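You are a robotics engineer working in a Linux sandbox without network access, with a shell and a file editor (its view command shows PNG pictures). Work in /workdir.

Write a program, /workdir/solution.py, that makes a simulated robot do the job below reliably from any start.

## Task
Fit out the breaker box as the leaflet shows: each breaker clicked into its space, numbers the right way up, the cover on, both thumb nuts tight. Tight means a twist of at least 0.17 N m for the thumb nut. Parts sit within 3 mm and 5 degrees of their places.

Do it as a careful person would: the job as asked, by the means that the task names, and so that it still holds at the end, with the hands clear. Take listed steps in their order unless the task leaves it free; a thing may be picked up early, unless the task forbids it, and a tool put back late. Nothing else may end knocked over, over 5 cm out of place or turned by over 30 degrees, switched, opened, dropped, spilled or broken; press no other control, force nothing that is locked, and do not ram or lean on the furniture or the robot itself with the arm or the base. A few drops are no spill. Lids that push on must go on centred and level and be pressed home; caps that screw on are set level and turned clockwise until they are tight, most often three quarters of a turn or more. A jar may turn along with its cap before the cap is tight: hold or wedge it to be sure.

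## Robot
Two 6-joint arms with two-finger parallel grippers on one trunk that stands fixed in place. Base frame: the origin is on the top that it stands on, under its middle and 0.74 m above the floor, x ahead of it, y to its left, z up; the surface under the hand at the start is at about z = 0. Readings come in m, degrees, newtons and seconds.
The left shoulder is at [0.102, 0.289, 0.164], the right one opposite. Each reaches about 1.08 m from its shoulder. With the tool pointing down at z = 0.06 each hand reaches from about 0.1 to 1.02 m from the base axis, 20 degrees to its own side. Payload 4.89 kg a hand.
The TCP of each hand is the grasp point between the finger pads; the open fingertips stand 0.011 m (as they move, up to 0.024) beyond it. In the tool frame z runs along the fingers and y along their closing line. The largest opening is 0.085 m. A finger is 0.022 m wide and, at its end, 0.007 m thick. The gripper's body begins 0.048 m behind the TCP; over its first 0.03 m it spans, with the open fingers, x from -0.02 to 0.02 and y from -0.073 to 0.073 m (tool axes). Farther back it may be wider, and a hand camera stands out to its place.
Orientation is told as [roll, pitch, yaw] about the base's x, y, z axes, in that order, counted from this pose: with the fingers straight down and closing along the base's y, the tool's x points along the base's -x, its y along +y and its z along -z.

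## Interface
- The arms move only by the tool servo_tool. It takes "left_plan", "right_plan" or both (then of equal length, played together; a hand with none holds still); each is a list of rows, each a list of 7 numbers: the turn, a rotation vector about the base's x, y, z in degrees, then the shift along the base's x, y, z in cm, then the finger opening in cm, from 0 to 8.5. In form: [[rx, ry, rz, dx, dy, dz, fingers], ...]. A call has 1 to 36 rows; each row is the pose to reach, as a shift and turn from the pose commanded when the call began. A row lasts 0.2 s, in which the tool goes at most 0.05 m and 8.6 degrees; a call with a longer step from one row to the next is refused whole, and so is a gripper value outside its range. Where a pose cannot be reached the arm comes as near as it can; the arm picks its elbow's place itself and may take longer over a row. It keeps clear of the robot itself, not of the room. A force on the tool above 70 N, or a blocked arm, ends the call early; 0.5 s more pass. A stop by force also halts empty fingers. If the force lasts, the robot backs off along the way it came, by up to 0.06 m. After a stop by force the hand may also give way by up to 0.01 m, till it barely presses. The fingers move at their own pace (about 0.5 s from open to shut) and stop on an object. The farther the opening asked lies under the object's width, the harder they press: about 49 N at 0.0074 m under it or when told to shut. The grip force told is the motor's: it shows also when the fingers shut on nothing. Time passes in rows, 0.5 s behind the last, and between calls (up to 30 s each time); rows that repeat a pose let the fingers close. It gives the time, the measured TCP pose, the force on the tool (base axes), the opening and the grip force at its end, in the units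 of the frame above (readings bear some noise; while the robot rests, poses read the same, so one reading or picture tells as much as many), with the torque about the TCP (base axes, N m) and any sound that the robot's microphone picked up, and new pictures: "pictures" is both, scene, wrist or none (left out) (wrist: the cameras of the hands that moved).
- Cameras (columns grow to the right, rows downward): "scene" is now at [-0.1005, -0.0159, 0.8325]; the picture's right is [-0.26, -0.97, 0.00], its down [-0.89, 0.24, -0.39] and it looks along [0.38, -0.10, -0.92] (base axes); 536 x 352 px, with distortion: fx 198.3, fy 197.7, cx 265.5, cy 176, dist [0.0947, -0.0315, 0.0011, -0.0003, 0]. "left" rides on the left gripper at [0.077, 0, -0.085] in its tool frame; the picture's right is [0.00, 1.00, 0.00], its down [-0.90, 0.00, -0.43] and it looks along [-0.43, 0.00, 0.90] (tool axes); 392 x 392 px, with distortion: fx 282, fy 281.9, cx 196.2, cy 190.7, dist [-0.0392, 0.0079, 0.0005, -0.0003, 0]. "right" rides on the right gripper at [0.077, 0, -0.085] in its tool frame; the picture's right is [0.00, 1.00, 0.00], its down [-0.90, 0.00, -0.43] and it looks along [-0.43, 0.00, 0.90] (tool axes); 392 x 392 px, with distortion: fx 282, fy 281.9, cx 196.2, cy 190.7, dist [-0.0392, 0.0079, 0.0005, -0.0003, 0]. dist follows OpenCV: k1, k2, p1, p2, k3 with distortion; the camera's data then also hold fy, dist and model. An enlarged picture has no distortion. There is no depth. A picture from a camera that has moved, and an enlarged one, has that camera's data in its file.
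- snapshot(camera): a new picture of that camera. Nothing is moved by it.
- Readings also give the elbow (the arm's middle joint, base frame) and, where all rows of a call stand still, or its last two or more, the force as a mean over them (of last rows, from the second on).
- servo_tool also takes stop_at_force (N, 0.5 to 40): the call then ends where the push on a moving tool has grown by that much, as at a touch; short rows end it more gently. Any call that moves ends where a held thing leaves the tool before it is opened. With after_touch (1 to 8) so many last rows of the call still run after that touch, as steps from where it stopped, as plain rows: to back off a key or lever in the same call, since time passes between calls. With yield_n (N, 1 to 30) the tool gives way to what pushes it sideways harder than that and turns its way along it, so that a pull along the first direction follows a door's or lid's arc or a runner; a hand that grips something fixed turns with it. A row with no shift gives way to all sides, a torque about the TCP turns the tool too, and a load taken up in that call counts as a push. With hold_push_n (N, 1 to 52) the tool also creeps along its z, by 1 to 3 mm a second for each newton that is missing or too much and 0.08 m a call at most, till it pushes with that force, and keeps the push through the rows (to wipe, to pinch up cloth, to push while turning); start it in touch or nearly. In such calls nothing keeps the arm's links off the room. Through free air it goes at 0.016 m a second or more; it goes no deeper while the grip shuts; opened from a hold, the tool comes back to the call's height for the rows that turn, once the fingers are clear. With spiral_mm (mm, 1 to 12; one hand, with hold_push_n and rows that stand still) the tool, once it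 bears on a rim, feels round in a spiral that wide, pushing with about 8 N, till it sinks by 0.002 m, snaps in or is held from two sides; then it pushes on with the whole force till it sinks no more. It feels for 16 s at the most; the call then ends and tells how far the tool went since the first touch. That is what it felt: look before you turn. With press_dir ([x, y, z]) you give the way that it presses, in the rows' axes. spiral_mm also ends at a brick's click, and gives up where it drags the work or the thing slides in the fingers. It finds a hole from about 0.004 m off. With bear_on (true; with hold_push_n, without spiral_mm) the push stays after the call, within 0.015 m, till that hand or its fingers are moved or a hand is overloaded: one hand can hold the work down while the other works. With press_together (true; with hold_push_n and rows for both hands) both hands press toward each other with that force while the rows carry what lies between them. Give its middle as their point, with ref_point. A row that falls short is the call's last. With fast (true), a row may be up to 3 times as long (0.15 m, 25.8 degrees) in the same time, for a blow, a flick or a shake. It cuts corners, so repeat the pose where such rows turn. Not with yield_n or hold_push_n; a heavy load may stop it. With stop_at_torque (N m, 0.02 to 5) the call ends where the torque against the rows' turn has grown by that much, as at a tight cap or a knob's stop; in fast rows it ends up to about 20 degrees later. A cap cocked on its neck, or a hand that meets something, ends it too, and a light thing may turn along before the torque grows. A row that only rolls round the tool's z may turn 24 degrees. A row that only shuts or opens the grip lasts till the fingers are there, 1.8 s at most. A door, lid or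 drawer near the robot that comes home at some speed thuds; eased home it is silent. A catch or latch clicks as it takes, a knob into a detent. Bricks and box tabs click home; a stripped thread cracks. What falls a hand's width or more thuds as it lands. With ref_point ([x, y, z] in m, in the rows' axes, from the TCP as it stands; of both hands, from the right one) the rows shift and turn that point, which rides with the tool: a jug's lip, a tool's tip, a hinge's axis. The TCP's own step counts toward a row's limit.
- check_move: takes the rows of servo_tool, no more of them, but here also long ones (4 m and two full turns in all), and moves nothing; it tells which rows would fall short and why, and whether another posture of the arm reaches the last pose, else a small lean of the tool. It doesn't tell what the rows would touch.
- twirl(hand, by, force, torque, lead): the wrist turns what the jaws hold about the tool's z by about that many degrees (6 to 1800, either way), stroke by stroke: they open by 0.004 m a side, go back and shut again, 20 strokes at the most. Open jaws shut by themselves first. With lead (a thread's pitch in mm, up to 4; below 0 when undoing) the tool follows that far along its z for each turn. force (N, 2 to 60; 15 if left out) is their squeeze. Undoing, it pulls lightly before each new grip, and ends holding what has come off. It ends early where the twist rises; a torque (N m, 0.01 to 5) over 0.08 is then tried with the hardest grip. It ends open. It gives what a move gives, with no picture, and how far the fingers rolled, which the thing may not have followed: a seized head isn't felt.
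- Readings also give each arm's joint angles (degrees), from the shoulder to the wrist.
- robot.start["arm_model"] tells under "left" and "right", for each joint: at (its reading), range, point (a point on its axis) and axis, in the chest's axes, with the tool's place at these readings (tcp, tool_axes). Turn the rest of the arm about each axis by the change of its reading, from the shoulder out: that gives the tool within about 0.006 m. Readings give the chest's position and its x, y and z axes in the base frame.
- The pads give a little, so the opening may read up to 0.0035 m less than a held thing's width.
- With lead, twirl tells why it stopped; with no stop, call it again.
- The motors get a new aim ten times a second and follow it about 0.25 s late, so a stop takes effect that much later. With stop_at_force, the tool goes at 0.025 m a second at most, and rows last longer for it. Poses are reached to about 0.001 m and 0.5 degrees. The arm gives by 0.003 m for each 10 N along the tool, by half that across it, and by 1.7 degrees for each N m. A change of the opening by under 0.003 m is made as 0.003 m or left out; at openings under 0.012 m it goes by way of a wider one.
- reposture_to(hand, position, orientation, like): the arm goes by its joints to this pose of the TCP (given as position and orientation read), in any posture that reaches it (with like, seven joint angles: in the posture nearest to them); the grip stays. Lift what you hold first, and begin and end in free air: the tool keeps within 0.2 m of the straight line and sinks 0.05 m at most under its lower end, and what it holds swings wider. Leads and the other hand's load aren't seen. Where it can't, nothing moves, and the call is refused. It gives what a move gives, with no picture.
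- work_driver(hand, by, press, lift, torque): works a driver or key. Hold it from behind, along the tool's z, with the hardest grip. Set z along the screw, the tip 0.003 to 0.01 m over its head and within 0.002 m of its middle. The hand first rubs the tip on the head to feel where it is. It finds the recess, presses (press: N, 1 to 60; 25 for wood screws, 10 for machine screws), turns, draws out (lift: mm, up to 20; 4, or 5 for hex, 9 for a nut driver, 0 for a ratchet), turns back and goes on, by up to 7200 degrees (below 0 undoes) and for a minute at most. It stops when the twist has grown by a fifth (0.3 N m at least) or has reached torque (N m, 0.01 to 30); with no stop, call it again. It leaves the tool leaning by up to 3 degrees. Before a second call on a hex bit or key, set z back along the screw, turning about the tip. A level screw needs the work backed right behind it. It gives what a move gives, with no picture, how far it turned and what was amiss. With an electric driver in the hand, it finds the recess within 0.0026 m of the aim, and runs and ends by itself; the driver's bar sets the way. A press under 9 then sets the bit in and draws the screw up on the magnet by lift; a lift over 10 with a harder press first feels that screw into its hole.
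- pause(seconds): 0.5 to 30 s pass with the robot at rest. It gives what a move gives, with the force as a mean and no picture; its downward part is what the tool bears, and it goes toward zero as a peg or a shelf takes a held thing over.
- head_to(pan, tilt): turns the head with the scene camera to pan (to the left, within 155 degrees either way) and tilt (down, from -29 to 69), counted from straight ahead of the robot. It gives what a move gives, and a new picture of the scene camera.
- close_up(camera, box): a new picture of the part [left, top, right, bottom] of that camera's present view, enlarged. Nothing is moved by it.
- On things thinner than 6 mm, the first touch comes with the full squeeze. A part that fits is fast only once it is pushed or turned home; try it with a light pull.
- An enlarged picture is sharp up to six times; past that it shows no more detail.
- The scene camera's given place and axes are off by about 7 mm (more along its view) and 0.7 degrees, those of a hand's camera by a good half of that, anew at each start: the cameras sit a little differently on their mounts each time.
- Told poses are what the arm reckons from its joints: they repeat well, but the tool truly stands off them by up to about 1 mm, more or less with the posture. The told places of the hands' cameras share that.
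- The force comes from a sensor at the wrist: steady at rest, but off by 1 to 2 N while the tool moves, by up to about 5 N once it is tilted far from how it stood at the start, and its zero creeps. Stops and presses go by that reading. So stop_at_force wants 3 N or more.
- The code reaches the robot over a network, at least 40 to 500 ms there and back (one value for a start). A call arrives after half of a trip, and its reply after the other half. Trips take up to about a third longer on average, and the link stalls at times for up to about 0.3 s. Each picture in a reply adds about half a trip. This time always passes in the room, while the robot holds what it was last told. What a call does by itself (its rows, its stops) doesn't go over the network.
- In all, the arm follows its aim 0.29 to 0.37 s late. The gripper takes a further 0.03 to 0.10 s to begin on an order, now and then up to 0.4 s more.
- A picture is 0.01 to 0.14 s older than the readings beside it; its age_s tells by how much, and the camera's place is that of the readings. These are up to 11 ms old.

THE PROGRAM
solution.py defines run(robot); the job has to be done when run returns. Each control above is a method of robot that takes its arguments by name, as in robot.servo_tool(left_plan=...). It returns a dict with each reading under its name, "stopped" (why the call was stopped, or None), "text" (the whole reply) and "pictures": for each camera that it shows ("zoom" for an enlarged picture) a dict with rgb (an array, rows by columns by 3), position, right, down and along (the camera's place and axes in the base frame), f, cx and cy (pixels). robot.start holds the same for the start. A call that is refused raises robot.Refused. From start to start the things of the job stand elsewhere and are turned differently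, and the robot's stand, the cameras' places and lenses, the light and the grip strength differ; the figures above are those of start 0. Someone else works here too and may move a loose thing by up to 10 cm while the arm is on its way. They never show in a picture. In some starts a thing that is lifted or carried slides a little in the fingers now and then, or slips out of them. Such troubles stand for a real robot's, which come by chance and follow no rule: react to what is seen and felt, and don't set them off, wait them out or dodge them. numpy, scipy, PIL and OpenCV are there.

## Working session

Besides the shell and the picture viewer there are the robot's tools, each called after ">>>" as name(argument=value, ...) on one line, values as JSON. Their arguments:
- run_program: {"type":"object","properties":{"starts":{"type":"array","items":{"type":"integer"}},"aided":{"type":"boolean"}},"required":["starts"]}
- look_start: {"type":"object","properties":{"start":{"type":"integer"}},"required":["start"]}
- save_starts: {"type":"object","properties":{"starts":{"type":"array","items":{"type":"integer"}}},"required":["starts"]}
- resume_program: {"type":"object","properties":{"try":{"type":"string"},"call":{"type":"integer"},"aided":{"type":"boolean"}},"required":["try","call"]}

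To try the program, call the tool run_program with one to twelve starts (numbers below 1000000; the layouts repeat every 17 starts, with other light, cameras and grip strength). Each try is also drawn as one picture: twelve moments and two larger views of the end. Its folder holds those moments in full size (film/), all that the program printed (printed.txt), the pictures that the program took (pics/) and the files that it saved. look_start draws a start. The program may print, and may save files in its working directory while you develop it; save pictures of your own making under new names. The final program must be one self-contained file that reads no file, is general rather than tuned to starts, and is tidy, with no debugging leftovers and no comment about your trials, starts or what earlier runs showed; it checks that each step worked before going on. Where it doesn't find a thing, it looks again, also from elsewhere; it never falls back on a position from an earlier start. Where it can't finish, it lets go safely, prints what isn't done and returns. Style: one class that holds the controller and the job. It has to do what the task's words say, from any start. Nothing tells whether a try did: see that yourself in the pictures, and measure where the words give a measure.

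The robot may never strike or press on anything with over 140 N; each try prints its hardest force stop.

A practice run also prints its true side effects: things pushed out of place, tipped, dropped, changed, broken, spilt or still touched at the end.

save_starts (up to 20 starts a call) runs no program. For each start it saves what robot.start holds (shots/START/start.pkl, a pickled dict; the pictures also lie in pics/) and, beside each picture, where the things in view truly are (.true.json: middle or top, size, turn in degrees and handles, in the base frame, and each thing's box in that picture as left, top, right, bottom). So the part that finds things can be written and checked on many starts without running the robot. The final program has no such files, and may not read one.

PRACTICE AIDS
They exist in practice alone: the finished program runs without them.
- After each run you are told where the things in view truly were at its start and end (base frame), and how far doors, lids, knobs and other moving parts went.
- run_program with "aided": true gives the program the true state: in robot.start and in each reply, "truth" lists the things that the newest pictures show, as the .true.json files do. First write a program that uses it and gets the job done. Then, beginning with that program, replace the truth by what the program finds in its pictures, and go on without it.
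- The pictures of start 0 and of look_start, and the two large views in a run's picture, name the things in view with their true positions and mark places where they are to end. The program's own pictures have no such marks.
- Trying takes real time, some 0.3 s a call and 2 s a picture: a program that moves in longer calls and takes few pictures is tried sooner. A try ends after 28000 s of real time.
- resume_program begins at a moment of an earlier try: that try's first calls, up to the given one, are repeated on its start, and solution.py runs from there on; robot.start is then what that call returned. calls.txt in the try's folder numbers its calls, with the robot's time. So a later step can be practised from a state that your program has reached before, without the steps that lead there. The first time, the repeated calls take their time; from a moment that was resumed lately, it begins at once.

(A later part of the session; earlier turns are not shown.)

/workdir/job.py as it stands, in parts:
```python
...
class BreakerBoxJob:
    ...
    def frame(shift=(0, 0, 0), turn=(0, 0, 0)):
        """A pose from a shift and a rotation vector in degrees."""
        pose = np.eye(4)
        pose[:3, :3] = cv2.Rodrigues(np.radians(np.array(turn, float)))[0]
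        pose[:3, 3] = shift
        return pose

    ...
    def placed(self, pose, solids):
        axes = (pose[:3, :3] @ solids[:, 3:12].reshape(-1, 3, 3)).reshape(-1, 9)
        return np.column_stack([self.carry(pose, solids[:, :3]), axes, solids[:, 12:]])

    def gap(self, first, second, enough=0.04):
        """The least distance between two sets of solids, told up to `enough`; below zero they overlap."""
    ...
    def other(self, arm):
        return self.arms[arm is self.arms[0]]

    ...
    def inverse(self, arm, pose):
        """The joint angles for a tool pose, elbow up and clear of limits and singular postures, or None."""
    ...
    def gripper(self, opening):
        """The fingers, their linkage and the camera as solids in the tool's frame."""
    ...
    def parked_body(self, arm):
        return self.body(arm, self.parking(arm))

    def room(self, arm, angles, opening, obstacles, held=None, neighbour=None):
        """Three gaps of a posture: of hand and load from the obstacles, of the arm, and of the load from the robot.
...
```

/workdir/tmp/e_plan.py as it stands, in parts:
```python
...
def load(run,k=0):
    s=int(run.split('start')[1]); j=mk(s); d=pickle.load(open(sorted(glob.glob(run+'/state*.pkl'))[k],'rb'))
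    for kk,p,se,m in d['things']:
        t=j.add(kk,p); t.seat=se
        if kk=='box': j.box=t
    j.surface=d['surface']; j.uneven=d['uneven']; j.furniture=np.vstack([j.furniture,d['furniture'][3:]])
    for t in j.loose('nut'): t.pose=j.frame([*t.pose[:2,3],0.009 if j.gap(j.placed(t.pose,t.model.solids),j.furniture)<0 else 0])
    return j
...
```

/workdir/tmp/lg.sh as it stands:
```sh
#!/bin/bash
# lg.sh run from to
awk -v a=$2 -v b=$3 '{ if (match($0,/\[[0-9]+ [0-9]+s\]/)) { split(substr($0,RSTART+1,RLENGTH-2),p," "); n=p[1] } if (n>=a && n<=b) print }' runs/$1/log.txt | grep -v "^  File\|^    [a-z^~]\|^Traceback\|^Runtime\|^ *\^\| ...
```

```bash
cd /workdir; tmp/lg.sh 028_start213 385 530 330 | grep -v "^   hover\|^   box"; echo; tmp/lg.sh 028_start220 365 440 330 | grep -v "^   hover\|^   box\|twirl"
```

```text
[387 879s] plan left nut@[185.8, -293.4, 16.4] tilt 0 w25 lean 0 SEAT cpu 0.2
   refit nut@[186.2, -292.9, 16.7] tilt 0 True 0.95/148 0.96/148 0.68/180 v [119, 120] moved 0.6
   refit nut@[76.3, -291.9, 8.1] tilt 0 True 0.94/87 0.92/84 0.72/96 v [119, 120] moved 0.7
[393 899s] plan left nut@[186.2, -292.9, 16.7] tilt 0 w25 lean 0 SEAT cpu 0.2
   grip v122 0.97/61 marks 59 change [-0.3, 0.0, -0.1] [-0.0, 0.0, -0.0] open 24.4
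      * [400 911s] servo_tool left p [186.2, -293.2, 52.8] F [-0.5, -0.9, -1.0] T [0.12, -0.08, -0.03] open 0.0 ['stopped in row 5 (left hand): the held thing left the tool; the commanded pose is now the measured one']
[401 912s] MISHAP the nut has slipped out  v 122 lost [186.0, -293.0, 32.0]
[414 946s] detect FALLEN ['nut'] [0.026, 0.346, -0.453, -0.133] cpu 20 1 v [123, 124, 125, 126] ['nut@[186.0, -294.6, 17.3] tilt 0']
[414 946s] plan left nut@[76.3, -291.9, 8.1] tilt 0 w25 lean 0 SEAT cpu 0.1
   refit nut@[76.3, -291.2, 8.0] tilt 0 True 0.97/153 0.97/153 0.72/185 v [127, 128] moved 0.7
   refit nut@[184.2, -291.8, 17.1] tilt 0 True 0.84/70 0.84/69 0.74/53 v [127, 128] moved 3.3
[422 995s] plan left nut@[76.3, -291.2, 8.0] tilt 0 w25 lean 0 SEAT cpu 0.1
      * [423 998s] servo_tool left p [82.7, -279.7, 74.8] F [-0.5, -0.5, 0.2] T [0.06, -0.04, 0.02] open 40.7 ["left hand out of reach, approached as far as the arm can: row 4 (row 4: the arm would meet the robot's body; short by 0.003 m and 5.0 degrees)"]
[423 998s] MISHAP the left arm fell short of its aim  v 128 lost None
[425 1000s] plan left nut@[184.2, -291.8, 17.1] tilt 0 w25 lean 0 SEAT cpu 0.1
   refit nut@[76.1, -291.9, 8.3] tilt 0 True 0.97/136 0.97/136 0.69/166 v [129, 130] moved 0.8
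   refit nut@[186.0, -294.2, 16.3] tilt 0 True 0.94/155 0.94/155 0.72/185 v [129, 130] moved 3.1
[429 1006s] plan left nut@[186.0, -294.2, 16.3] tilt 0 w25 lean 0 SEAT cpu 0.3
   grip v132 0.98/61 marks 60 change [-0.1, 0.0, -0.1] [0.0, -0.0, 0.0] open 24.8
      * [436 1017s] servo_tool left p [185.5, -294.0, 52.5] F [-0.2, -0.6, -0.8] T [0.08, -0.02, -0.03] open 0.0 ['stopped in row 5 (left hand): the held thing left the tool; the commanded pose is now the measured one']
[437 1019s] MISHAP the nut has slipped out  v 132 lost [186.0, -294.0, 31.0]
[450 1050s] detect FALLEN ['nut'] [0.026, 0.346, -0.454, -0.134] cpu 18 1 v [133, 134, 135, 136] ['nut@[175.5, -291.9, 13.3] tilt 50']
[450 1050s] plan left nut@[76.1, -291.9, 8.3] tilt 0 w25 lean 0 SEAT cpu 0.1
   refit nut@[76.3, -291.0, 8.0] tilt 0 True 0.98/153 0.98/153 0.74/185 v [137, 138] moved 1.0
   refit nut@[175.1, -290.5, 10.7] tilt 49 True 0.93/91 0.93/91 0.71/113 v [137, 138] moved 2.9
[458 1095s] plan left nut@[76.3, -291.0, 8.0] tilt 0 w25 lean 0 SEAT cpu 0.1
      * [460 1100s] check_move left p [76.9, -291.1, 88.4] F [-0.5, -0.1, -0.2] T [0.0, -0.04, -0.02] open 41.2 ['left hand would fall short: row 2, 3, 4 (row 2: the arm would meet the other arm; short by 0.021 m and 0.0 degrees; another posture of the arm reaches the last pose)']
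[460 1100s] MISHAP the left arm doesn't reach the nut that way  v 138 lost None
[462 1103s] plan left nut@[76.3, -291.0, 8.0] tilt 0 w25 lean 0 SEAT cpu 0.1
   refit nut@[76.0, -290.7, 8.0] tilt 0 True 0.98/154 1.00/154 0.75/186 v [139, 140] moved 0.4
   refit nut@[174.8, -290.4, 10.7] tilt 48 True 0.91/155 0.91/155 0.68/182 v [139, 140] moved 0.3
[466 1109s] plan left nut@[76.0, -290.7, 8.0] tilt 0 w25 lean 0 SEAT cpu 0.1
      * [467 1114s] servo_tool left p [70.5, -290.1, 82.5] F [-0.5, 0.1, -1.0] T [-0.04, -0.06, -0.03] open 40.7 ["left hand out of reach, approached as far as the arm can: row 14 (row 14: the arm would meet the robot's body; short by 0.004 m and 6.0 degrees)"]
[467 1114s] MISHAP the left arm fell short of its aim  v 140 lost None
[469 1117s] plan left nut@[76.0, -290.7, 8.0] tilt 0 w25 lean 0 SEAT cpu 0.1
      * [472 1121s] servo_tool left p [74.7, -287.2, 85.0] F [-0.9, -0.5, -0.9] T [0.03, -0.12, 0.0] open 85.3 ["left hand out of reach, approached as far as the arm can: row 1 (row 1: the arm would meet the robot's body; short by 0.005 m and 4.0 degrees)"]
[472 1121s] MISHAP the left arm fell short of its aim  v 141 lost None
[474 1124s] plan left nut@[76.0, -290.7, 8.0] tilt 0 w25 lean 0 SEAT cpu 0.1
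      * [477 1129s] servo_tool left p [74.8, -287.4, 84.7] F [-1.1, -0.2, -0.5] T [0.01, -0.14, 0.01] open 85.3 ["left hand out of reach, approached as far as the arm can: row 1 (row 1: the arm would meet the robot's body; short by 0.006 m and 4.0 degrees)"]
[477 1129s] MISHAP the left arm fell short of its aim  v 142 lost None
[479 1132s] plan left nut@[76.0, -290.7, 8.0] tilt 0 w25 lean 0 SEAT cpu 0.1
   refit nut@[76.2, -291.3, 8.0] tilt 0 True 0.99/156 0.99/156 0.77/188 v [143, 144] moved 0.6
   refit nut@[175.2, -290.8, 10.8] tilt 46 True 0.91/94 0.91/92 0.75/104 v [143, 144] moved 0.5
[483 1137s] plan left nut@[76.2, -291.3, 8.0] tilt 0 w25 lean 0 SEAT cpu 0.1
      * [484 1140s] servo_tool left p [80.6, -291.1, 85.1] F [0.2, -0.1, -0.2] T [0.02, 0.07, -0.02] open 41.2 ['left hand out of reach, approached as far as the arm can: row 4 (row 4: the arm would meet the other arm; short by 0.006 m and 4.0 degrees)']
[484 1140s] MISHAP the left arm fell short of its aim  v 144 lost None
[486 1142s] plan left nut@[76.2, -291.3, 8.0] tilt 0 w25 lean 0 SEAT cpu 0.1
      * [489 1148s] servo_tool left p [83.2, -289.3, 77.9] F [-0.1, -0.5, -0.9] T [0.05, 0.02, -0.02] open 85.3 ["left hand out of reach, approached as far as the arm can: row 4 (row 4: the arm would meet the robot's body; short by 0.006 m and 5.0 degrees)"]
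[489 1148s] MISHAP the left arm fell short of its aim  v 145 lost None
[491 1151s] plan left nut@[76.2, -291.3, 8.0] tilt 0 w25 lean 0 SEAT cpu 0.0
   refit nut@[75.9, -291.1, 8.0] tilt 0 True 1.00/151 0.99/151 0.76/183 v [146, 147] moved 0.4
   refit nut@[175.2, -290.8, 10.8] tilt 46 None 1.00/60 v [146, 147] moved 0.0
[495 1157s] plan left nut@[75.9, -291.1, 8.0] tilt 0 w25 lean 0 SEAT cpu 0.1
      * [497 1161s] check_move left p [75.6, -291.1, 88.8] F [-0.8, 0.2, -0.6] T [-0.04, -0.11, -0.01] open 41.6 ["left hand would fall short: row 3, 4, 5 (row 3: the arm would meet the robot's body; short by 0.015 m and 0.0 degrees; another posture of the arm reaches the last pose)"]
[497 1161s] MISHAP the left arm doesn't reach the nut that way  v 147 lost None
[499 1164s] plan right nut@[175.2, -290.8, 10.8] tilt 46 w25 lean 28 to [220.0, -210.0] lean 60 up 1 cpu 0.9
   refit nut@[75.5, -291.4, 8.0] tilt 0 True 0.93/157 0.93/155 0.71/184 v [148, 149] moved 0.5
   refit nut@[174.4, -292.0, 11.5] tilt 47 True 0.82/168 0.81/168 0.55/162 v [148, 149] moved 1.7
[506 1190s] plan right nut@[174.4, -292.0, 11.5] tilt 47 w25 lean 28 to [220.0, -210.0] lean 60 up 1 cpu 1.1
   grip v151 1.00/54 marks 54 change [-0.5, 0.3, -0.0] [0.0, -0.0, 0.0] open 24.8
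   load v152 0.86/54 0.86/54 0.87/54 best 0.87 of 10 change [-0.0, -0.1, 0.1] [0.0, 0.2, -0.0] vs ideal [-0.9, 0.2, 0.6] [0.0, 0.3, -0.0] open 24.8
      * [519 1212s] servo_tool right p [232.8, -218.7, 31.4] F [3.2, -2.6, 1.6] T [0.1, 0.26, -0.17] open 24.8 ["stopped in row 9 (right hand): the force on the tool changed by as much as was asked; the commanded pose now lies on the row's line, as far along as the tool got"]
[521 1216s] plan right nut@[219.8, -211.0, 8.1] tilt 0 w25 lean 0 SEAT cpu 0.1
   refit nut@[219.6, -210.5, 8.3] tilt 0 True 0.96/147 0.96/148 0.67/180 v [153, 154] moved 0.5
[525 1222s] plan right nut@[219.6, -210.5, 8.3] tilt 0 w25 lean 0 SEAT cpu 0.2
   grip v156 0.89/55 marks 57 change [0.0, 0.2, -0.1] [0.0, -0.0, -0.0] open 23.9

[369 720s] === install nut [0.0, 68.0, 58.0] real 1613
[369 720s] plan left nut@[146.6, -317.5, 11.6] tilt 0 w25 lean 0 SEAT cpu 0.1
   refit nut@[147.1, -318.7, 8.6] tilt 0 True 0.93/147 0.92/147 0.65/179 v [104, 105] moved 3.2
   refit nut@[69.9, -309.6, 8.5] tilt 0 True 0.94/141 0.94/141 0.75/170 v [104, 105] moved 3.2
[375 744s] plan left nut@[147.1, -318.7, 8.6] tilt 0 w25 lean 0 SEAT cpu 0.1
      * [377 750s] check_move left p [146.8, -318.5, 89.3] F [0.9, 0.4, 0.2] T [-0.05, 0.14, 0.0] open 41.1 ['left hand would fall short: row 1, 2, 3, 4, 5, 6 (row 1: the arm would meet the other arm; short by 0.01 m and 0.0 degrees; another posture of the arm reaches the last pose)']
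[377 750s] MISHAP the left arm doesn't reach the nut that way  v 105 lost None
[379 752s] plan left nut@[147.1, -318.7, 8.6] tilt 0 w25 lean 0 SEAT cpu 0.1
   refit nut@[147.2, -318.4, 8.6] tilt 0 True 0.99/158 0.99/158 0.79/186 v [106, 107] moved 0.3
   refit nut@[69.9, -309.2, 8.5] tilt 0 True 0.99/140 0.98/142 0.79/146 v [106, 107] moved 0.4
[383 758s] plan left nut@[147.2, -318.4, 8.6] tilt 0 w25 lean 0 SEAT cpu 0.1
   grip v109 0.95/61 marks 58 change [-0.1, -0.1, -0.0] [-0.0, 0.0, -0.0] open 24.8
      * [392 777s] servo_tool left p [-0.5, 68.1, 117.7] F [0.2, 0.6, -0.3] T [0.05, 0.08, -0.01] open 24.8 []
   load v110 0.95/58 change [-0.1, -0.0, -0.2] [0.0, -0.5, 0.0] vs ideal [-0.7, -0.1, 0.3] [0.0, -0.6, 0.0] open 24.8
      * [394 778s] servo_tool left p [-5.4, 71.2, 101.2] F [-0.0, -0.3, -0.2] T [0.01, -0.05, 0.01] open 24.8 []
      * [395 780s] servo_tool left p [-5.6, 71.3, 95.6] F [-0.3, 0.1, 1.2] T [-0.03, -0.01, -0.01] open 24.8 ["stopped in row 4 (left hand): the force on the tool changed by as much as was asked; the commanded pose now lies on the row's line, as far along as the tool got"]
      * [396 781s] servo_tool left p [-5.7, 71.2, 99.8] F [-0.5, 0.1, -0.5] T [-0.1, 0.01, -0.01] open 24.8 []
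      * [397 782s] servo_tool left p [-0.1, 67.2, 99.6] F [-0.6, 0.3, -0.6] T [-0.08, 0.05, -0.01] open 24.8 []
      * [398 783s] servo_tool left p [0.0, 67.3, 93.2] F [-0.4, -0.3, 0.9] T [-0.06, 0.01, 0.01] open 24.8 ["stopped in row 4 (left hand): the force on the tool changed by as much as was asked; the commanded pose now lies on the row's line, as far along as the tool got"]
   confirm nut True seat [370.5, -46.8, 67.2]
[404 954s] === install nut [0.0, -68.0, 58.0] real 2193
[404 954s] plan right nut@[69.9, -309.2, 8.5] tilt 0 w25 lean 45 to [157.0, -196.0] lean 45 up 1 cpu 1.3
   refit nut@[69.8, -309.1, 8.3] tilt 0 True 0.96/148 0.96/150 0.69/182 v [111, 112] moved 0.2
[410 977s] plan right nut@[69.8, -309.1, 8.3] tilt 0 w25 lean 45 to [157.0, -196.0] lean 45 up 1 cpu 1.5
      * [412 981s] check_move right p [73.5, -257.1, 76.4] F [-2.7, 4.0, -0.4] T [-0.44, -0.34, 0.32] open 40.8 ["right hand would fall short: row 5, 6, 7, 8 (row 5: the arm would meet the robot's body; short by 0.009 m and 0.0 degrees; another posture of the arm reaches the last pose)"]
[412 981s] MISHAP the right arm doesn't reach the nut that way  v 112 lost None
[414 984s] plan right nut@[69.8, -309.1, 8.3] tilt 0 w25 lean 45 to [157.0, -196.0] lean 45 up 1 cpu 0.9
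   refit nut@[69.9, -309.4, 8.0] tilt 0 True 0.98/149 0.99/150 0.71/182 v [113, 114] moved 0.4
[418 991s] plan right nut@[69.9, -309.4, 8.0] tilt 0 w25 lean 45 to [157.0, -196.0] lean 45 up 1 cpu 1.3
      * [420 995s] check_move right p [46.2, -262.5, 75.3] F [1.2, 3.9, -1.3] T [-0.52, -0.01, -0.24] open 41.1 ["right hand would fall short: row 3, 4, 5, 6, 7, 8 (row 3: the arm would meet the robot's body; short by 0.008 m and 0.0 degrees; no clear posture reaches the last pose from here; it does with the tool turned by [-5.0
[420 995s] MISHAP the right arm doesn't reach the nut that way  v 114 lost None
      * [422 998s] servo_tool right p [31.0, -231.0, 110.6] F [0.2, 3.4, -1.2] T [-0.46, -0.09, -0.15] open 41.1 ["right hand out of reach, approached as far as the arm can: row 3 (row 3: the arm would meet the robot's body; short by 0.01 m and 0.0 degrees)"]
[422 998s] MISHAP the right arm fell short of its aim  v 114 lost None
[422 998s] plan right nut@[69.9, -309.4, 8.0] tilt 0 w25 lean 60 to [157.0, -196.0] lean 60 up 1 cpu 0.8
   refit nut@[69.9, -309.4, 8.0] tilt 0 True 0.95/150 0.95/150 0.67/182 v [115, 116] moved 0.0
[426 1005s] plan right nut@[69.9, -309.4, 8.0] tilt 0 w25 lean 60 to [157.0, -196.0] lean 60 up 1 cpu 1.3
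      * [428 1010s] check_move right p [106.4, -253.2, 60.5] F [-3.7, 4.3, 0.8] T [-0.19, -0.43, 0.7] open 41.1 ["right hand would fall short: row 5, 6, 7, 8 (row 5: the arm would meet the robot's body; short by 0.015 m and 0.0 degrees; another posture of the arm reaches the last pose)"]
[428 1010s] MISHAP the right arm doesn't reach the nut that way  v 116 lost None
[430 1013s] plan right nut@[69.9, -309.4, 8.0] tilt 0 w25 lean 30 to [157.0, -196.0] lean 30 up 1 cpu 1.1
   refit nut@[70.0, -309.4, 8.0] tilt 0 True 0.98/150 0.98/150 0.71/182 v [117, 118] moved 0.1
[434 1020s] plan right nut@[70.0, -309.4, 8.0] tilt 0 w25 lean 30 to [157.0, -196.0] lean 30 up 1 cpu 1.4
   grip v120 0.80/67 marks 57 change [-0.2, 0.0, -0.1] [-0.0, 0.0, 0.0] open 24.8
   load v121 0.97/57 change [0.1, 0.0, 0.1] [0.0, 0.0, -0.0] vs ideal [0.3, 0.1, 0.0] [0.0, 0.1, -0.0] open 24.8
```

```bash
cd /workdir; tmp/lg.sh 028_start212 410 470 380 | grep -v "^   hover\|^   box\|twirl"; echo; tmp/lg.sh 028_start221 370 410 380 | grep -v "^   hover\|^   box\|twirl"; grep -h twirl runs/028_start21[5-8]/log.txt | cut -c1-330
```

```text
[410 966s] === install nut [0.0, 68.0, 58.0] real 2147
[410 966s] plan right nut@[175.3, -357.0, 13.4] tilt 0 w25 lean 45 to [334.0, -288.0] lean 45 up 1 cpu 1.8
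   refit nut@[176.4, -356.1, 16.7] tilt 0 True 0.96/153 0.96/150 0.69/181 v [119, 120] moved 3.6
   refit nut@[90.7, -305.7, 8.0] tilt 0 True 0.97/142 0.96/140 0.70/167 v [119, 120] moved 3.6
[414 979s] plan left nut@[176.4, -356.1, 16.7] tilt 0 w25 lean 0 SEAT cpu 0.1
   refit nut@[175.8, -356.0, 17.2] tilt 0 True 0.95/150 0.95/150 0.66/182 v [121, 122] moved 0.7
   refit nut@[89.6, -306.4, 8.1] tilt 0 True 0.93/150 0.94/150 0.71/178 v [121, 122] moved 1.3
[421 1024s] plan left nut@[175.8, -356.0, 17.2] tilt 0 w25 lean 0 SEAT cpu 0.1
      * [424 1032s] check_move left p [177.5, -354.5, 97.5] F [-0.3, 0.8, 0.4] T [-0.09, -0.03, -0.03] open 41.3 ['left hand would fall short: row 2, 3, 4, 5 (row 2: the arm would meet the other arm; short by 0.02 m and 0.0 degrees; another posture of the arm reaches the last pose)']
[424 1032s] MISHAP the left arm doesn't reach the nut that way  v 122 lost None
[426 1036s] plan left nut@[175.8, -356.0, 17.2] tilt 0 w25 lean 0 SEAT cpu 0.2
   refit nut@[175.9, -356.7, 16.7] tilt 0 True 0.96/155 0.97/155 0.75/185 v [123, 124] moved 0.8
   refit nut@[89.6, -306.5, 8.0] tilt 0 True 0.90/90 0.90/89 0.82/92 v [123, 124] moved 0.1
[430 1042s] plan left nut@[175.9, -356.7, 16.7] tilt 0 w25 lean 0 SEAT cpu 0.1
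      * [431 1045s] servo_tool left p [169.0, -354.2, 86.4] F [-0.8, -0.1, -0.1] T [0.01, -0.1, 0.01] open 40.3 ['left hand out of reach, approached as far as the arm can: row 5 (row 5: the arm would meet the other arm; short by 0.005 m and 5.0 degrees)']
[431 1045s] MISHAP the left arm fell short of its aim  v 124 lost None
[433 1048s] plan left nut@[175.9, -356.7, 16.7] tilt 0 w25 lean 0 SEAT cpu 0.1
   refit nut@[176.1, -356.3, 17.2] tilt 0 True 0.99/139 0.97/137 0.74/169 v [125, 126] moved 0.6
   refit nut@[89.8, -306.7, 8.2] tilt 0 True 0.99/146 0.99/146 0.72/173 v [125, 126] moved 0.4
[437 1056s] plan left nut@[176.1, -356.3, 17.2] tilt 0 w25 lean 0 SEAT cpu 0.2
      * [439 1061s] check_move left p [177.4, -356.3, 98.1] F [-0.5, -0.1, 0.2] T [0.03, -0.07, -0.02] open 41.3 ['left hand would fall short: row 1, 2, 3, 4, 5, 6 (row 1: the arm would meet the other arm; short by 0.01 m and 0.0 degrees; another posture of the arm reaches the last pose)']
[439 1061s] MISHAP the left arm doesn't reach the nut that way  v 126 lost None
[441 1065s] plan left nut@[176.1, -356.3, 17.2] tilt 0 w25 lean 0 SEAT cpu 0.1
   refit nut@[175.9, -356.6, 16.9] tilt 0 True 1.00/151 1.00/151 0.76/183 v [127, 128] moved 0.4
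   refit nut@[89.2, -306.7, 8.0] tilt 0 True 0.92/160 0.91/160 0.69/185 v [127, 128] moved 0.7
[445 1072s] plan left nut@[175.9, -356.6, 16.9] tilt 0 w25 lean 0 SEAT cpu 0.1
      * [447 1074s] check_move left p [176.0, -356.3, 98.4] F [-0.6, 0.9, -0.2] T [-0.09, -0.09, -0.03] open 40.8 ["left hand would fall short: row 3 (row 3: the arm would meet the robot's body; short by 0.01 m and 0.0 degrees; another posture of the arm reaches the last pose)"]
[447 1074s] MISHAP the left arm doesn't reach the nut that way  v 128 lost None
[449 1078s] plan right nut@[89.2, -306.7, 8.0] tilt 0 w25 lean 45 to [334.0, -288.0] lean 45 up 1 cpu 1.8
   refit nut@[175.9, -356.6, 16.9] tilt 0 None 1.00/22 v [129] moved 0.0
   refit nut@[90.5, -305.8, 8.0] tilt 0 True 0.96/73 0.97/73 0.67/89 v [129] moved 1.6
[455 1102s] plan right nut@[90.5, -305.8, 8.0] tilt 0 w25 lean 45 to [334.0, -288.0] lean 45 up 1 cpu 1.1
   grip v131 0.93/44 marks 42 change [-0.3, 0.1, 0.1] [0.0, -0.0, 0.0] open 24.8
   load v132 0.83/42 0.83/42 0.67/42 best 0.83 of 10 change [0.1, -0.0, -0.3] [0.0, 0.1, 0.0] vs ideal [-0.4, 0.0, -0.0] [0.0, 0.2, 0.0] open 24.8
      * [468 1129s] servo_tool right p [338.9, -296.2, 33.8] F [-1.1, 1.8, 4.1] T [-0.45, -0.31, -0.05] open 24.8 ["stopped in row 8 (right hand): the force on the tool changed by as much as was asked; the commanded pose now lies on the row's line, as far along as the tool got"]
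[470 1132s] plan right nut@[334.2, -288.1, 8.1] tilt 0 w25 lean 0 SEAT cpu 0.2
   refit nut@[334.3, -288.3, 8.0] tilt 0 True 0.96/147 0.96/147 0.66/179 v [133, 134] moved 0.2

   confirm nut True seat [323.2, -85.8, 66.4]
[375 893s] === install nut [0.0, -68.0, 58.0] real 2072
[375 893s] plan left nut@[11.8, -298.4, 8.0] tilt 0 w25 lean 0 SEAT cpu 0.1
   refit nut@[11.6, -297.8, 8.0] tilt 0 True 0.98/154 0.98/154 0.74/186 v [104, 105] moved 0.7
[379 899s] plan left nut@[11.6, -297.8, 8.0] tilt 0 w25 lean 0 SEAT cpu 0.1
      * [380 902s] servo_tool left p [2.7, -304.5, 82.9] F [-0.4, -1.6, -0.1] T [0.2, -0.04, 0.04] open 40.8 ['left hand out of reach, approached as far as the arm can: row 5 (row 5: the arm would meet the other arm; short by 0.006 m and 7.0 degrees)']
[380 902s] MISHAP the left arm fell short of its aim  v 105 lost None
[382 904s] plan left nut@[11.6, -297.8, 8.0] tilt 0 w25 lean 0 SEAT cpu 0.1
   refit nut@[11.4, -297.5, 8.0] tilt 0 True 0.98/154 0.98/154 0.73/186 v [106, 107] moved 0.3
[386 910s] plan left nut@[11.4, -297.5, 8.0] tilt 0 w25 lean 0 SEAT cpu 0.1
      * [388 912s] check_move left p [11.2, -297.2, 88.9] F [0.5, 0.0, -0.2] T [-0.01, 0.08, 0.03] open 40.8 ['left hand would fall short: row 1, 2, 3, 4, 5 (row 1: the arm would meet the other arm; short by 0.011 m and 0.0 degrees; another posture of the arm reaches the last pose)']
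[388 912s] MISHAP the left arm doesn't reach the nut that way  v 107 lost None
[390 914s] plan left nut@[11.4, -297.5, 8.0] tilt 0 w25 lean 0 SEAT cpu 0.1
   refit nut@[11.3, -297.6, 8.0] tilt 0 True 0.98/154 0.98/155 0.75/187 v [108, 109] moved 0.1
[394 919s] plan left nut@[11.3, -297.6, 8.0] tilt 0 w25 lean 0 SEAT cpu 0.1
      * [395 922s] servo_tool left p [3.3, -302.6, 83.5] F [-0.3, -1.2, -0.2] T [0.15, -0.04, 0.04] open 40.8 ['left hand out of reach, approached as far as the arm can: row 5 (row 5: the arm would meet the other arm; short by 0.004 m and 4.0 degrees)']
[395 922s] MISHAP the left arm fell short of its aim  v 109 lost None
[397 924s] plan right nut@[11.3, -297.6, 8.0] tilt 0 w25 lean 30 to [121.0, -185.0] lean 30 up 1 cpu 1.5
   refit nut@[12.9, -297.8, 8.0] tilt 0 True 0.90/148 0.91/151 0.69/183 v [110, 111] moved 1.6
[404 950s] plan right nut@[12.9, -297.8, 8.0] tilt 0 w25 lean 30 to [121.0, -185.0] lean 30 up 1 cpu 1.6
   grip v113 0.83/67 marks 60 change [0.3, 0.1, 0.0] [-0.0, 0.0, 0.0] open 24.5
   load v114 0.92/59 change [-0.1, 0.0, 0.1] [0.0, -0.8, -0.0] vs ideal [0.4, 0.1, 0.8] [0.0, -0.8, -0.0] open 24.5
      * [333 787s] twirl left p [0.6, 67.7, 89.7] F [-0.2, -1.2, -0.6] T [-0.15, -0.01, 0.0] open 37.3 ['fingers rolled: 720.0', 'strokes: 6']
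      * [334 838s] twirl left p [0.3, 67.7, 87.8] F [-0.1, -1.1, 0.1] T [-0.15, -0.04, -0.01] open 35.9 ['fingers rolled: 720.0', 'strokes: 6']
      * [335 891s] twirl left p [0.2, 67.7, 85.3] F [0.4, -1.3, -0.4] T [-0.16, -0.11, 0.0] open 35.9 ['fingers rolled: 720.0', 'strokes: 6']
      * [336 903s] twirl left p [0.4, 67.8, 85.3] F [0.2, -1.1, -0.1] T [-0.12, -0.08, 0.0] open 37.3 ['fingers rolled: 0.0', 'strokes: 2', 'stopped: the twist at the wrist rose to the torque asked for']
      * [337 916s] twirl left p [0.6, 67.9, 85.1] F [0.2, -1.0, -0.4] T [-0.14, -0.08, 0.01] open 36.5 ['fingers rolled: 7.0', 'strokes: 2', 'stopped: the twist at the wrist rose to the torque asked for']
      * [383 1064s] twirl left p [0.2, -68.0, 90.0] F [0.6, -0.9, -0.0] T [-0.09, -0.12, -0.01] open 37.3 ['fingers rolled: 720.0', 'strokes: 6']
      * [384 1116s] twirl left p [0.5, -68.0, 87.5] F [0.6, -1.3, -0.9] T [-0.14, -0.13, -0.01] open 37.3 ['fingers rolled: 720.0', 'strokes: 6']
      * [385 1176s] twirl left p [0.6, -67.7, 85.7] F [0.7, -0.6, -0.6] T [-0.03, -0.11, 0.0] open 35.9 ['fingers rolled: 695.0', 'strokes: 7', 'stopped: the twist at the wrist rose to the torque asked for']
      * [386 1189s] twirl left p [0.5, -67.5, 85.6] F [0.4, -0.6, -0.3] T [-0.06, -0.07, 0.01] open 36.5 ['fingers rolled: 0.0', 'strokes: 2', 'stopped: the twist at the wrist rose to the torque asked for']
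      * [383 913s] twirl left p [0.8, 67.7, 89.9] F [0.2, -0.2, 0.3] T [-0.03, -0.02, 0.0] open 38.0 ['fingers rolled: 720.0', 'strokes: 6']
      * [384 964s] twirl left p [1.2, 67.9, 87.9] F [0.1, 0.0, 0.1] T [0.0, -0.03, -0.01] open 38.0 ['fingers rolled: 720.0', 'strokes: 6']
      * [385 1022s] twirl left p [1.9, 66.7, 85.4] F [-0.2, -0.3, 0.1] T [-0.04, 0.03, -0.01] open 37.2 ['fingers rolled: 691.0', 'strokes: 7', 'stopped: the twist at the wrist rose to the torque asked for']
      * [386 1033s] twirl left p [1.9, 66.4, 85.3] F [-0.6, 0.3, -0.2] T [0.06, 0.07, 0.0] open 36.5 ['fingers rolled: 1.0', 'strokes: 2', 'stopped: the twist at the wrist rose to the torque asked for']
      * [459 1271s] twirl right p [0.6, -67.9, 91.8] F [0.2, 1.9, -0.0] T [0.24, -0.11, 0.01] open 37.2 ['fingers rolled: 720.0', 'strokes: 6']
      * [460 1322s] twirl right p [1.0, -67.5, 89.6] F [-0.2, 1.4, 0.3] T [0.2, -0.02, 0.02] open 37.2 ['fingers rolled: 720.0', 'strokes: 6']
      * [461 1373s] twirl right p [1.0, -67.7, 86.3] F [-0.2, 1.7, -0.1] T [0.24, -0.03, 0.03] open 37.2 ['fingers rolled: 720.0', 'strokes: 6']
      * [462 1398s] twirl right p [1.1, -67.4, 85.9] F [0.0, 1.3, -0.2] T [0.16, -0.06, 0.03] open 37.6 ['fingers rolled: 152.0', 'strokes: 4', 'stopped: the twist at the wrist rose to the torque asked for']
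      * [463 1411s] twirl right p [0.8, -67.4, 85.7] F [-0.1, 1.7, -0.6] T [0.25, -0.06, 0.02] open 37.2 ['fingers rolled: 30.0', 'strokes: 2']
      * [464 1423s] twirl right p [0.7, -67.4, 85.7] F [-0.1, 1.1, -0.2] T [0.13, -0.03, 0.03] open 36.5 ['fingers rolled: 0.0', 'strokes: 2', 'stopped: the twist at the wrist rose to the torque asked for']
      * [316 657s] twirl right p [0.0, 69.0, 90.7] F [0.3, -0.3, 0.6] T [0.05, 0.05, 0.01] open 37.6 ['fingers rolled: 720.0', 'strokes: 6']
      * [317 708s] twirl right p [-0.6, 68.5, 87.4] F [0.5, -0.1, 0.4] T [0.01, 0.09, 0.0] open 37.2 ['fingers rolled: 720.0', 'strokes: 6']
      * [318 762s] twirl right p [-0.1, 68.7, 83.4] F [0.9, -0.4, 1.2] T [0.04, 0.15, 0.02] open 37.2 ['fingers rolled: 720.0', 'strokes: 6']
      * [319 774s] twirl right p [-0.2, 68.2, 83.1] F [0.4, -0.2, 0.5] T [0.03, 0.06, 0.01] open 36.0 ['fingers rolled: 9.0', 'strokes: 2', 'stopped: the twist at the wrist rose to the torque asked for']
      * [320 785s] twirl right p [-0.3, 68.0, 82.8] F [0.7, -0.6, 0.9] T [0.06, 0.12, 0.02] open 36.0 ['fingers rolled: 0.0', 'strokes: 2', 'stopped: the twist at the wrist rose to the torque asked for']
      * [341 876s] twirl left p [-0.2, -67.7, 89.7] F [-0.8, 0.2, -0.8] T [-0.01, -0.11, 0.0] open 36.0 ['fingers rolled: 720.0', 'strokes: 6']
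      * [342 927s] twirl left p [-0.2, -67.5, 87.8] F [-0.6, 0.4, -1.2] T [-0.02, -0.12, -0.02] open 36.0 ['fingers rolled: 720.0', 'strokes: 6']
      * [343 975s] twirl left p [-0.2, -67.5, 84.5] F [-0.5, -0.0, -0.9] T [0.03, -0.06, 0.01] open 37.2 ['fingers rolled: 720.0', 'strokes: 6']
      * [344 987s] twirl left p [-0.5, -67.5, 84.4] F [-0.8, 0.4, -1.0] T [-0.04, -0.12, 0.0] open 36.0 ['fingers rolled: 9.0', 'strokes: 2', 'stopped: the twist at the wrist rose to the torque asked for']
      * [345 999s] twirl left p [-0.8, -67.4, 84.0] F [-0.6, 0.3, -1.0] T [-0.02, -0.1, -0.01] open 36.0 ['fingers rolled: 0.0', 'strokes: 2', 'stopped: the twist at the wrist rose to the torque asked for']
      * [341 875s] twirl right p [0.7, 68.6, 90.1] F [-0.2, 0.7, 0.6] T [0.08, 0.03, 0.02] open 36.5 ['fingers rolled: 720.0', 'strokes: 6']
      * [342 928s] twirl right p [0.5, 68.4, 87.9] F [0.3, 0.2, 0.7] T [-0.02, -0.03, 0.02] open 36.5 ['fingers rolled: 720.0', 'strokes: 6']
      * [343 981s] twirl right p [0.9, 68.3, 84.6] F [0.6, 0.3, -0.0] T [0.01, -0.1, 0.01] open 37.3 ['fingers rolled: 720.0', 'strokes: 6']
      * [344 993s] twirl right p [0.7, 68.6, 84.6] F [0.3, 0.1, 0.4] T [-0.03, -0.02, -0.01] open 37.3 ['fingers rolled: 7.0', 'strokes: 2', 'stopped: the twist at the wrist rose to the torque asked for']
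      * [345 1006s] twirl right p [0.4, 68.8, 84.5] F [0.4, 0.3, 0.3] T [0.01, -0.04, 0.0] open 36.5 ['fingers rolled: 0.0', 'strokes: 2', 'stopped: the twist at the wrist rose to the torque asked for']
      * [370 1118s] twirl left p [0.9, -68.1, 90.2] F [-0.0, 0.1, -0.3] T [0.01, 0.02, -0.01] open 37.5 ['fingers rolled: 720.0', 'strokes: 6']
      * [371 1170s] twirl left p [1.0, -68.1, 87.9] F [0.2, 0.0, -0.4] T [0.01, 0.0, 0.01] open 37.5 ['fingers rolled: 720.0', 'strokes: 6']
      * [372 1224s] twirl left p [1.4, -68.5, 85.8] F [0.1, 0.2, -0.2] T [0.01, 0.02, -0.01] open 37.5 ['fingers rolled: 720.0', 'strokes: 6']
      * [373 1236s] twirl left p [1.5, -68.8, 85.9] F [0.1, 0.2, -0.3] T [0.01, 0.0, 0.02] open 37.3 ['fingers rolled: 0.0', 'strokes: 2', 'stopped: the twist at the wrist rose to the torque asked for']
      * [374 1249s] twirl left p [1.4, -68.7, 86.0] F [0.3, 0.1, -0.8] T [-0.01, -0.02, 0.0] open 36.5 ['fingers rolled: 0.0', 'strokes: 2', 'stopped: the twist at the wrist rose to the torque asked for']
```

```bash
cd /workdir; cat > tmp/n4.py <<'E'
from e_plan import *
j=load('/workdir/runs/028_start213')
L,R=j.arms
print(L.base,R.base)
def pairs(arm,q):
    pose,links=j.links(arm,q); hand=j.placed(pose,j.gripper(0.041)); guard=np.vstack([links[1:],j.placed(pose,j.guard)]); nb=j.parked_body(j.other(arm))
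    G=np.array([[j.gap(guard[a:a+1],nb[b:b+1],0.2) for b in range(4)] for a in range(len(guard))])
    a,b=np.unravel_index(G.argmin(),G.shape)
    M=np.array([j.gap(guard[a_:a_+1],j.mast,0.2) for a_ in range(len(guard))])
    return 'nb %.0f (%d,%d) mast %.0f (%d) own %.0f'%(G.min()*1000,a,b,M.min()*1000,M.argmin(),1000*j.room(arm,q,0.041,j.table,neighbour=nb)[1])
for name,p in (('213',(76,-291)),('212',(176,-356)),('220',(147,-318)),('221',(11.5,-297.6))):
    print(name)
    for spin in range(0,360,15):
        out=[]
        for z in (0.089,0.03):
            T=j.frame((p[0]/1000,p[1]/1000,z),(0,0,spin))@j.TOOL_DOWN; q=j.inverse(L,T)
            out.append(pairs(L,q) if q is not None else None)
        if out[0] and int(out[0].split()[-1])>0: print('  ',spin,out)
E
PYTHONPATH=$PYTHONPATH:/workdir/tmp OMP_NUM_THREADS=1 python tmp/n4.py; cat tmp/t_self.py tmp/e_self2.py
```

```text
[0.06  0.42  0.164] [ 0.06  -0.42   0.164]
213
   225 ['nb 22 (7,0) mast 66 (2) own 7', 'nb 22 (7,0) mast 45 (2) own 7']
   240 ['nb 22 (7,0) mast 66 (2) own 7', 'nb 22 (7,0) mast 45 (2) own 7']
   255 ['nb 22 (7,0) mast 66 (2) own 7', 'nb 22 (7,0) mast 45 (2) own 7']
   270 ['nb 22 (7,0) mast 66 (2) own 7', 'nb 22 (7,0) mast 45 (2) own 7']
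   285 ['nb 22 (7,0) mast 66 (2) own 7', 'nb 22 (7,0) mast 45 (2) own 7']
   300 ['nb 22 (7,0) mast 66 (2) own 7', 'nb 22 (7,0) mast 45 (2) own 7']
212
   165 ['nb 18 (9,1) mast 40 (2) own 3', 'nb 24 (9,0) mast 32 (2) own 9']
   180 ['nb 25 (7,0) mast 40 (2) own 10', 'nb 25 (7,0) mast 32 (2) own 10']
   195 ['nb 25 (7,0) mast 40 (2) own 10', 'nb 25 (7,0) mast 32 (2) own 10']
   210 ['nb 25 (7,0) mast 40 (2) own 10', 'nb 25 (7,0) mast 32 (2) own 10']
   225 ['nb 25 (7,0) mast 40 (2) own 10', 'nb 25 (7,0) mast 32 (2) own 10']
   240 ['nb 25 (7,0) mast 40 (2) own 10', 'nb 25 (7,0) mast 32 (2) own 10']
   255 ['nb 21 (9,0) mast 40 (2) own 6', 'nb 21 (9,0) mast 32 (2) own 6']
   345 ['nb 17 (10,0) mast 40 (2) own 2', 'nb 17 (10,0) mast 32 (2) own 2']
220
   0 ['nb 18 (9,0) mast 55 (2) own 3', 'nb 18 (9,0) mast 41 (2) own 3']
   180 ['nb 18 (9,0) mast 55 (2) own 3', 'nb 18 (9,0) mast 41 (2) own 3']
   195 ['nb 26 (7,0) mast 55 (2) own 11', 'nb 26 (7,0) mast 41 (2) own 11']
   210 ['nb 26 (7,0) mast 55 (2) own 11', 'nb 26 (7,0) mast 41 (2) own 11']
   225 ['nb 26 (7,0) mast 55 (2) own 11', 'nb 26 (7,0) mast 41 (2) own 11']
   240 ['nb 26 (7,0) mast 55 (2) own 11', 'nb 26 (7,0) mast 41 (2) own 11']
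   255 ['nb 26 (7,0) mast 55 (2) own 11', 'nb 26 (7,0) mast 41 (2) own 11']
   270 ['nb 26 (7,0) mast 55 (2) own 11', 'nb 26 (7,0) mast 41 (2) own 11']
221
   255 ['nb 24 (7,0) mast 60 (2) own 9', 'nb 24 (7,0) mast 38 (2) own 9']
   270 ['nb 24 (7,0) mast 60 (2) own 9', 'nb 24 (7,0) mast 38 (2) own 9']
   285 ['nb 24 (7,0) mast 60 (2) own 9', 'nb 24 (7,0) mast 38 (2) own 9']
   300 ['nb 24 (7,0) mast 60 (2) own 9', 'nb 24 (7,0) mast 38 (2) own 9']
   315 ['nb 24 (7,0) mast 60 (2) own 9', 'nb 24 (7,0) mast 38 (2) own 9']
   330 ['nb 24 (7,0) mast 60 (2) own 9', 'nb 24 (7,0) mast 38 (2) own 9']
def run(robot):
    j=Dev(robot); L,R=j.arms; rng=np.random.default_rng(int(abs(robot.start['left_position'][0])*1e4)); data=[]
    j.furniture=np.vstack([j.furniture,j.blocks([(150,700,-500,450,0,80),(420,700,-330,330,0,270)])])
    for a in j.arms: j.draw_in(a)
    for a in j.arms: j.park(a)
    log(L.base,R.base,L.offsets,L.hand,L.wrist)
    none=j.table
    try:
      for arm in j.arms:
        s=np.sign(arm.base[1])
        for pos,yaw in (((0.27,0.36*s,0.2),0),((0.2,0.17*s,0.2),90*s),((0.25,-0.15*s,0.2),-70*s),((0.3,0.5*s,0.2),120*s)):
            T=j.frame(pos,(0,0,yaw))@j.TOOL_DOWN; q=j.inverse(arm,T)
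            try: j.travel(arm,q)
            except RuntimeError as e: log('skip',pos,e); continue
            n=0; tries=0
            while n<70 and tries<3000:
                tries+=1
                p=np.array(pos)+rng.normal(0,(0.15,0.15,0)); p[2]=rng.uniform(0.02,0.25)
                G=j.frame(p,(*rng.normal(0,22,2),0))@j.frame(turn=(0,0,yaw+rng.uniform(-150,150)))@j.TOOL_DOWN
                sh,tu=j.difference(arm.aim,G)
                if np.linalg.norm(tu)>160: continue
                qg=j.inverse(arm,G)
                if qg is None or j.room(arm,qg,0.085,none)[1]>0.03: continue
                rot=j.shifted(arm.aim,-arm.aim[:3,3]); P=[j.frame(arm.aim[:3,3]+sh*k,tu*k)@rot for k in np.arange(1,37)/36]
                Q=[j.inverse(arm,x) for x in P]
                if any(x is None for x in Q) or abs(np.diff(Q,axis=0)).max()>0.5: continue
                op=float(rng.choice((8.5,4.0)))
                rows=[[*map(float,tu*k),*map(float,sh*k*100),op] for k in np.arange(1,37)/36]
                r=robot.check_move(**{arm.name+'_plan':rows}); n+=1
                data.append((arm.name,j.angles(j.other(arm)),np.array(Q),op,r['text'],{k:v for k,v in r.items() if k not in('text','pictures')} if n==1 else None))
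            pickle.dump(data,open('self.pkl','wb'))
    except Exception: log(traceback.format_exc())
import sys,re,collections; sys.path.insert(0,'/workdir')
from off import *
from scipy.optimize import minimize
j=mk(3); S=pickle.load(open('tmp/selfS.pkl','rb'))
def skel(arm,q):
    T,(ac,el,kn,ce)=j.forward(arm,q); return dict(T=T,ac=ac,inw=ac*arm.side,el=el,kn=kn,ce=ce,z=T[:3,2],base=arm.base,off=np.array(arm.offsets))
def stack(L): return {k:np.array([d[k] for d in L])*(1000 if k in('el','kn','ce','base','off') else 1) for k in L[0]}
A=stack([skel(j.arms[s[0]=='right'],s[2]) for s in S]); O=stack([skel(j.arms[s[0]!='right'],s[1]) for s in S])
ok=np.array([s[4]=='ok' for s in S]); oth=np.array(['other' in s[4] for s in S]); op=np.array([s[3] for s in S]); N=len(S)
P0=dict(colr=60,col0=63,col1=183,shor=60,sho0=38,sho1=158,uppr=50,elbr=55,elb0=27,elb1=147,forer=38,w1r=40,w2r=40,w3r=40,gripr=40,grip1=140,
        fx=11,fy=52,fz=13,bx=19,by=70,bz0=-75,bz1=-30,cx0=40,cx1=90,cy=20,cz0=-110,cz1=-75,
        m0x=-20,m0z=0,m1x=-150,m1z=720,mr=30,n0x=0,n0z=0,n1z=100,nr=20,own=22,other=20,mast=20)
K=list(P0)
def caps(X,p):
    up,mid,out=(X['off'][:,i:i+1]*X['ac'] for i in range(3)); b=X['base']; Z=np.array([0,0,1.])
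    return dict(col=(b*[1,1,0]+p['col0']*Z,b*[1,1,0]+p['col1']*Z,p['colr']),sho=(b+p['sho0']*X['inw'],b+p['sho1']*X['inw'],p['shor']),upp=(b+up,X['el']+up,p['uppr']),
      elb=(X['el']+p['elb0']*X['inw'],X['el']+p['elb1']*X['inw'],p['elbr']),fore=(X['el']+mid,X['kn']+mid,p['forer']),w1=(X['kn']-20*X['inw'],X['kn']+out,p['w1r']),
      w2=(X['kn']+out,X['ce'],p['w2r']),w3=(X['ce']-20*X['z'],X['ce']+100*X['z'],p['w3r']),grip=(X['ce']+100*X['z'],X['ce']+p['grip1']*X['z'],p['gripr']))
def cc(a,b):
    p,d1=a[0],a[1]-a[0]; q,d2=np.broadcast_to(b[0],p.shape),np.broadcast_to(b[1]-b[0],p.shape); r=p-q
    aa,e,f,c,bb=(d1*d1).sum(1),(d2*d2).sum(1),(d2*r).sum(1),(d1*r).sum(1),(d1*d2).sum(1)
    s=np.clip((bb*f-c*e)/(aa*e-bb*bb+1e-6),0,1); t=np.clip((bb*s+f)/e,0,1); s=np.clip((bb*t-c)/aa,0,1)
    return np.linalg.norm(r+d1*s[:,None]-d2*t[:,None],axis=1)-a[2]-b[2]
Rm=A['T'][:,:3,:3]; tp=A['T'][:,:3,3]*1000
def bc(box,c):
    a=np.einsum('ni,nij->nj',c[0]-tp,Rm); d=np.einsum('ni,nij->nj',c[1]-tp,Rm)-a; lo,hi=box; x=(lo+hi)/2+0*a; dd=(d*d).sum(1)
    for _ in range(4):
        y=a+d*np.clip(((x-a)*d).sum(1)/dd,0,1)[:,None]; x=np.clip(y,lo,hi)
    return np.linalg.norm(x-y,axis=1)-c[2]
USEOP=int(sys.argv[1])
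def gaps(p):
    C,D=caps(A,p),caps(O,p); sh=((op-8.5)*5*USEOP)[:,None]*np.array([0,1,0])
    H=dict(fing=(np.array([-p['fx'],-p['fy'],-40])-sh,np.array([p['fx'],p['fy'],p['fz']])+sh),body=(np.array([-p['bx'],-p['by'],p['bz0']])-sh*.8,np.array([p['bx'],p['by'],p['bz1']])+sh*.8),cam=(np.array([p['cx0'],-p['cy'],p['cz0']]),np.array([p['cx1'],p['cy'],p['cz1']])))
    M=dict(m=(np.array([p['m0x'],0,p['m0z']]),np.array([p['m1x'],0,p['m1z']]),p['mr']),n=(np.array([p['n0x'],0,p['n0z']]),np.array([p['n0x'],0,p['n1z']]),p['nr']))
    g={}
    for h,B in H.items():
        for l in ('col','sho','upp','fore'): g[h,l]=bc(B,C[l])-p['own']
        for m in M: g[h,m]=bc(B,M[m])-p['mast']
        for l in ('col','sho'): g[h,'o_'+l]=bc(B,D[l])-p['other']
    for a in ('grip','w3','w2','w1','fore','elb','upp'):
        if a in('grip','w3','w2','w1'):
            for l in ('col','sho','upp'): g[a,l]=cc(C[a],C[l])-p['own']
            for l in ('col','sho','upp','elb','fore'): g[a,'o_'+l]=cc(C[a],D[l])-p['other']
        for m in M: g[a,m]=cc(C[a],M[m])-p['mast']
    return g
x0=np.array([P0[k] for k in K],float); sig=np.array([3 if k[-1]=='r' and k not in('mr','nr','other') else 40 if k[0] in 'mn' and k!='mast' else 12 for k in K])
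def res(x):
    g=np.min(list(gaps(dict(zip(K,x))).values()),0); e=np.where(ok,np.maximum(0,1-g),np.maximum(0,g+1)); return np.r_[e/np.sqrt(1+e/6)/2,(x-x0)/sig]
from scipy.optimize import least_squares
r=least_squares(res,x0,diff_step=None,x_scale=sig,max_nfev=40); p=dict(zip(K,r.x)); print('cost',r.cost,{k:round(v) for k,v in p.items()})
G=gaps(p); keys=list(G); M=np.array(list(G.values())).T; g=M.min(1); who=M.argmin(1)
print('fail gap pct',np.percentile(g[~ok],(5,50,90,97,99,100)).round(0),'ok gap pct',np.percentile(g[ok],(0,1,3,10)).round(0))
for k in np.unique(who[~ok]): b=(who==k)&~ok; print(keys[k],b.sum(),np.percentile(g[b],(0,50,90,100)).round(0),'ok min',M[ok,k].min().round(0),end=' | ')
```

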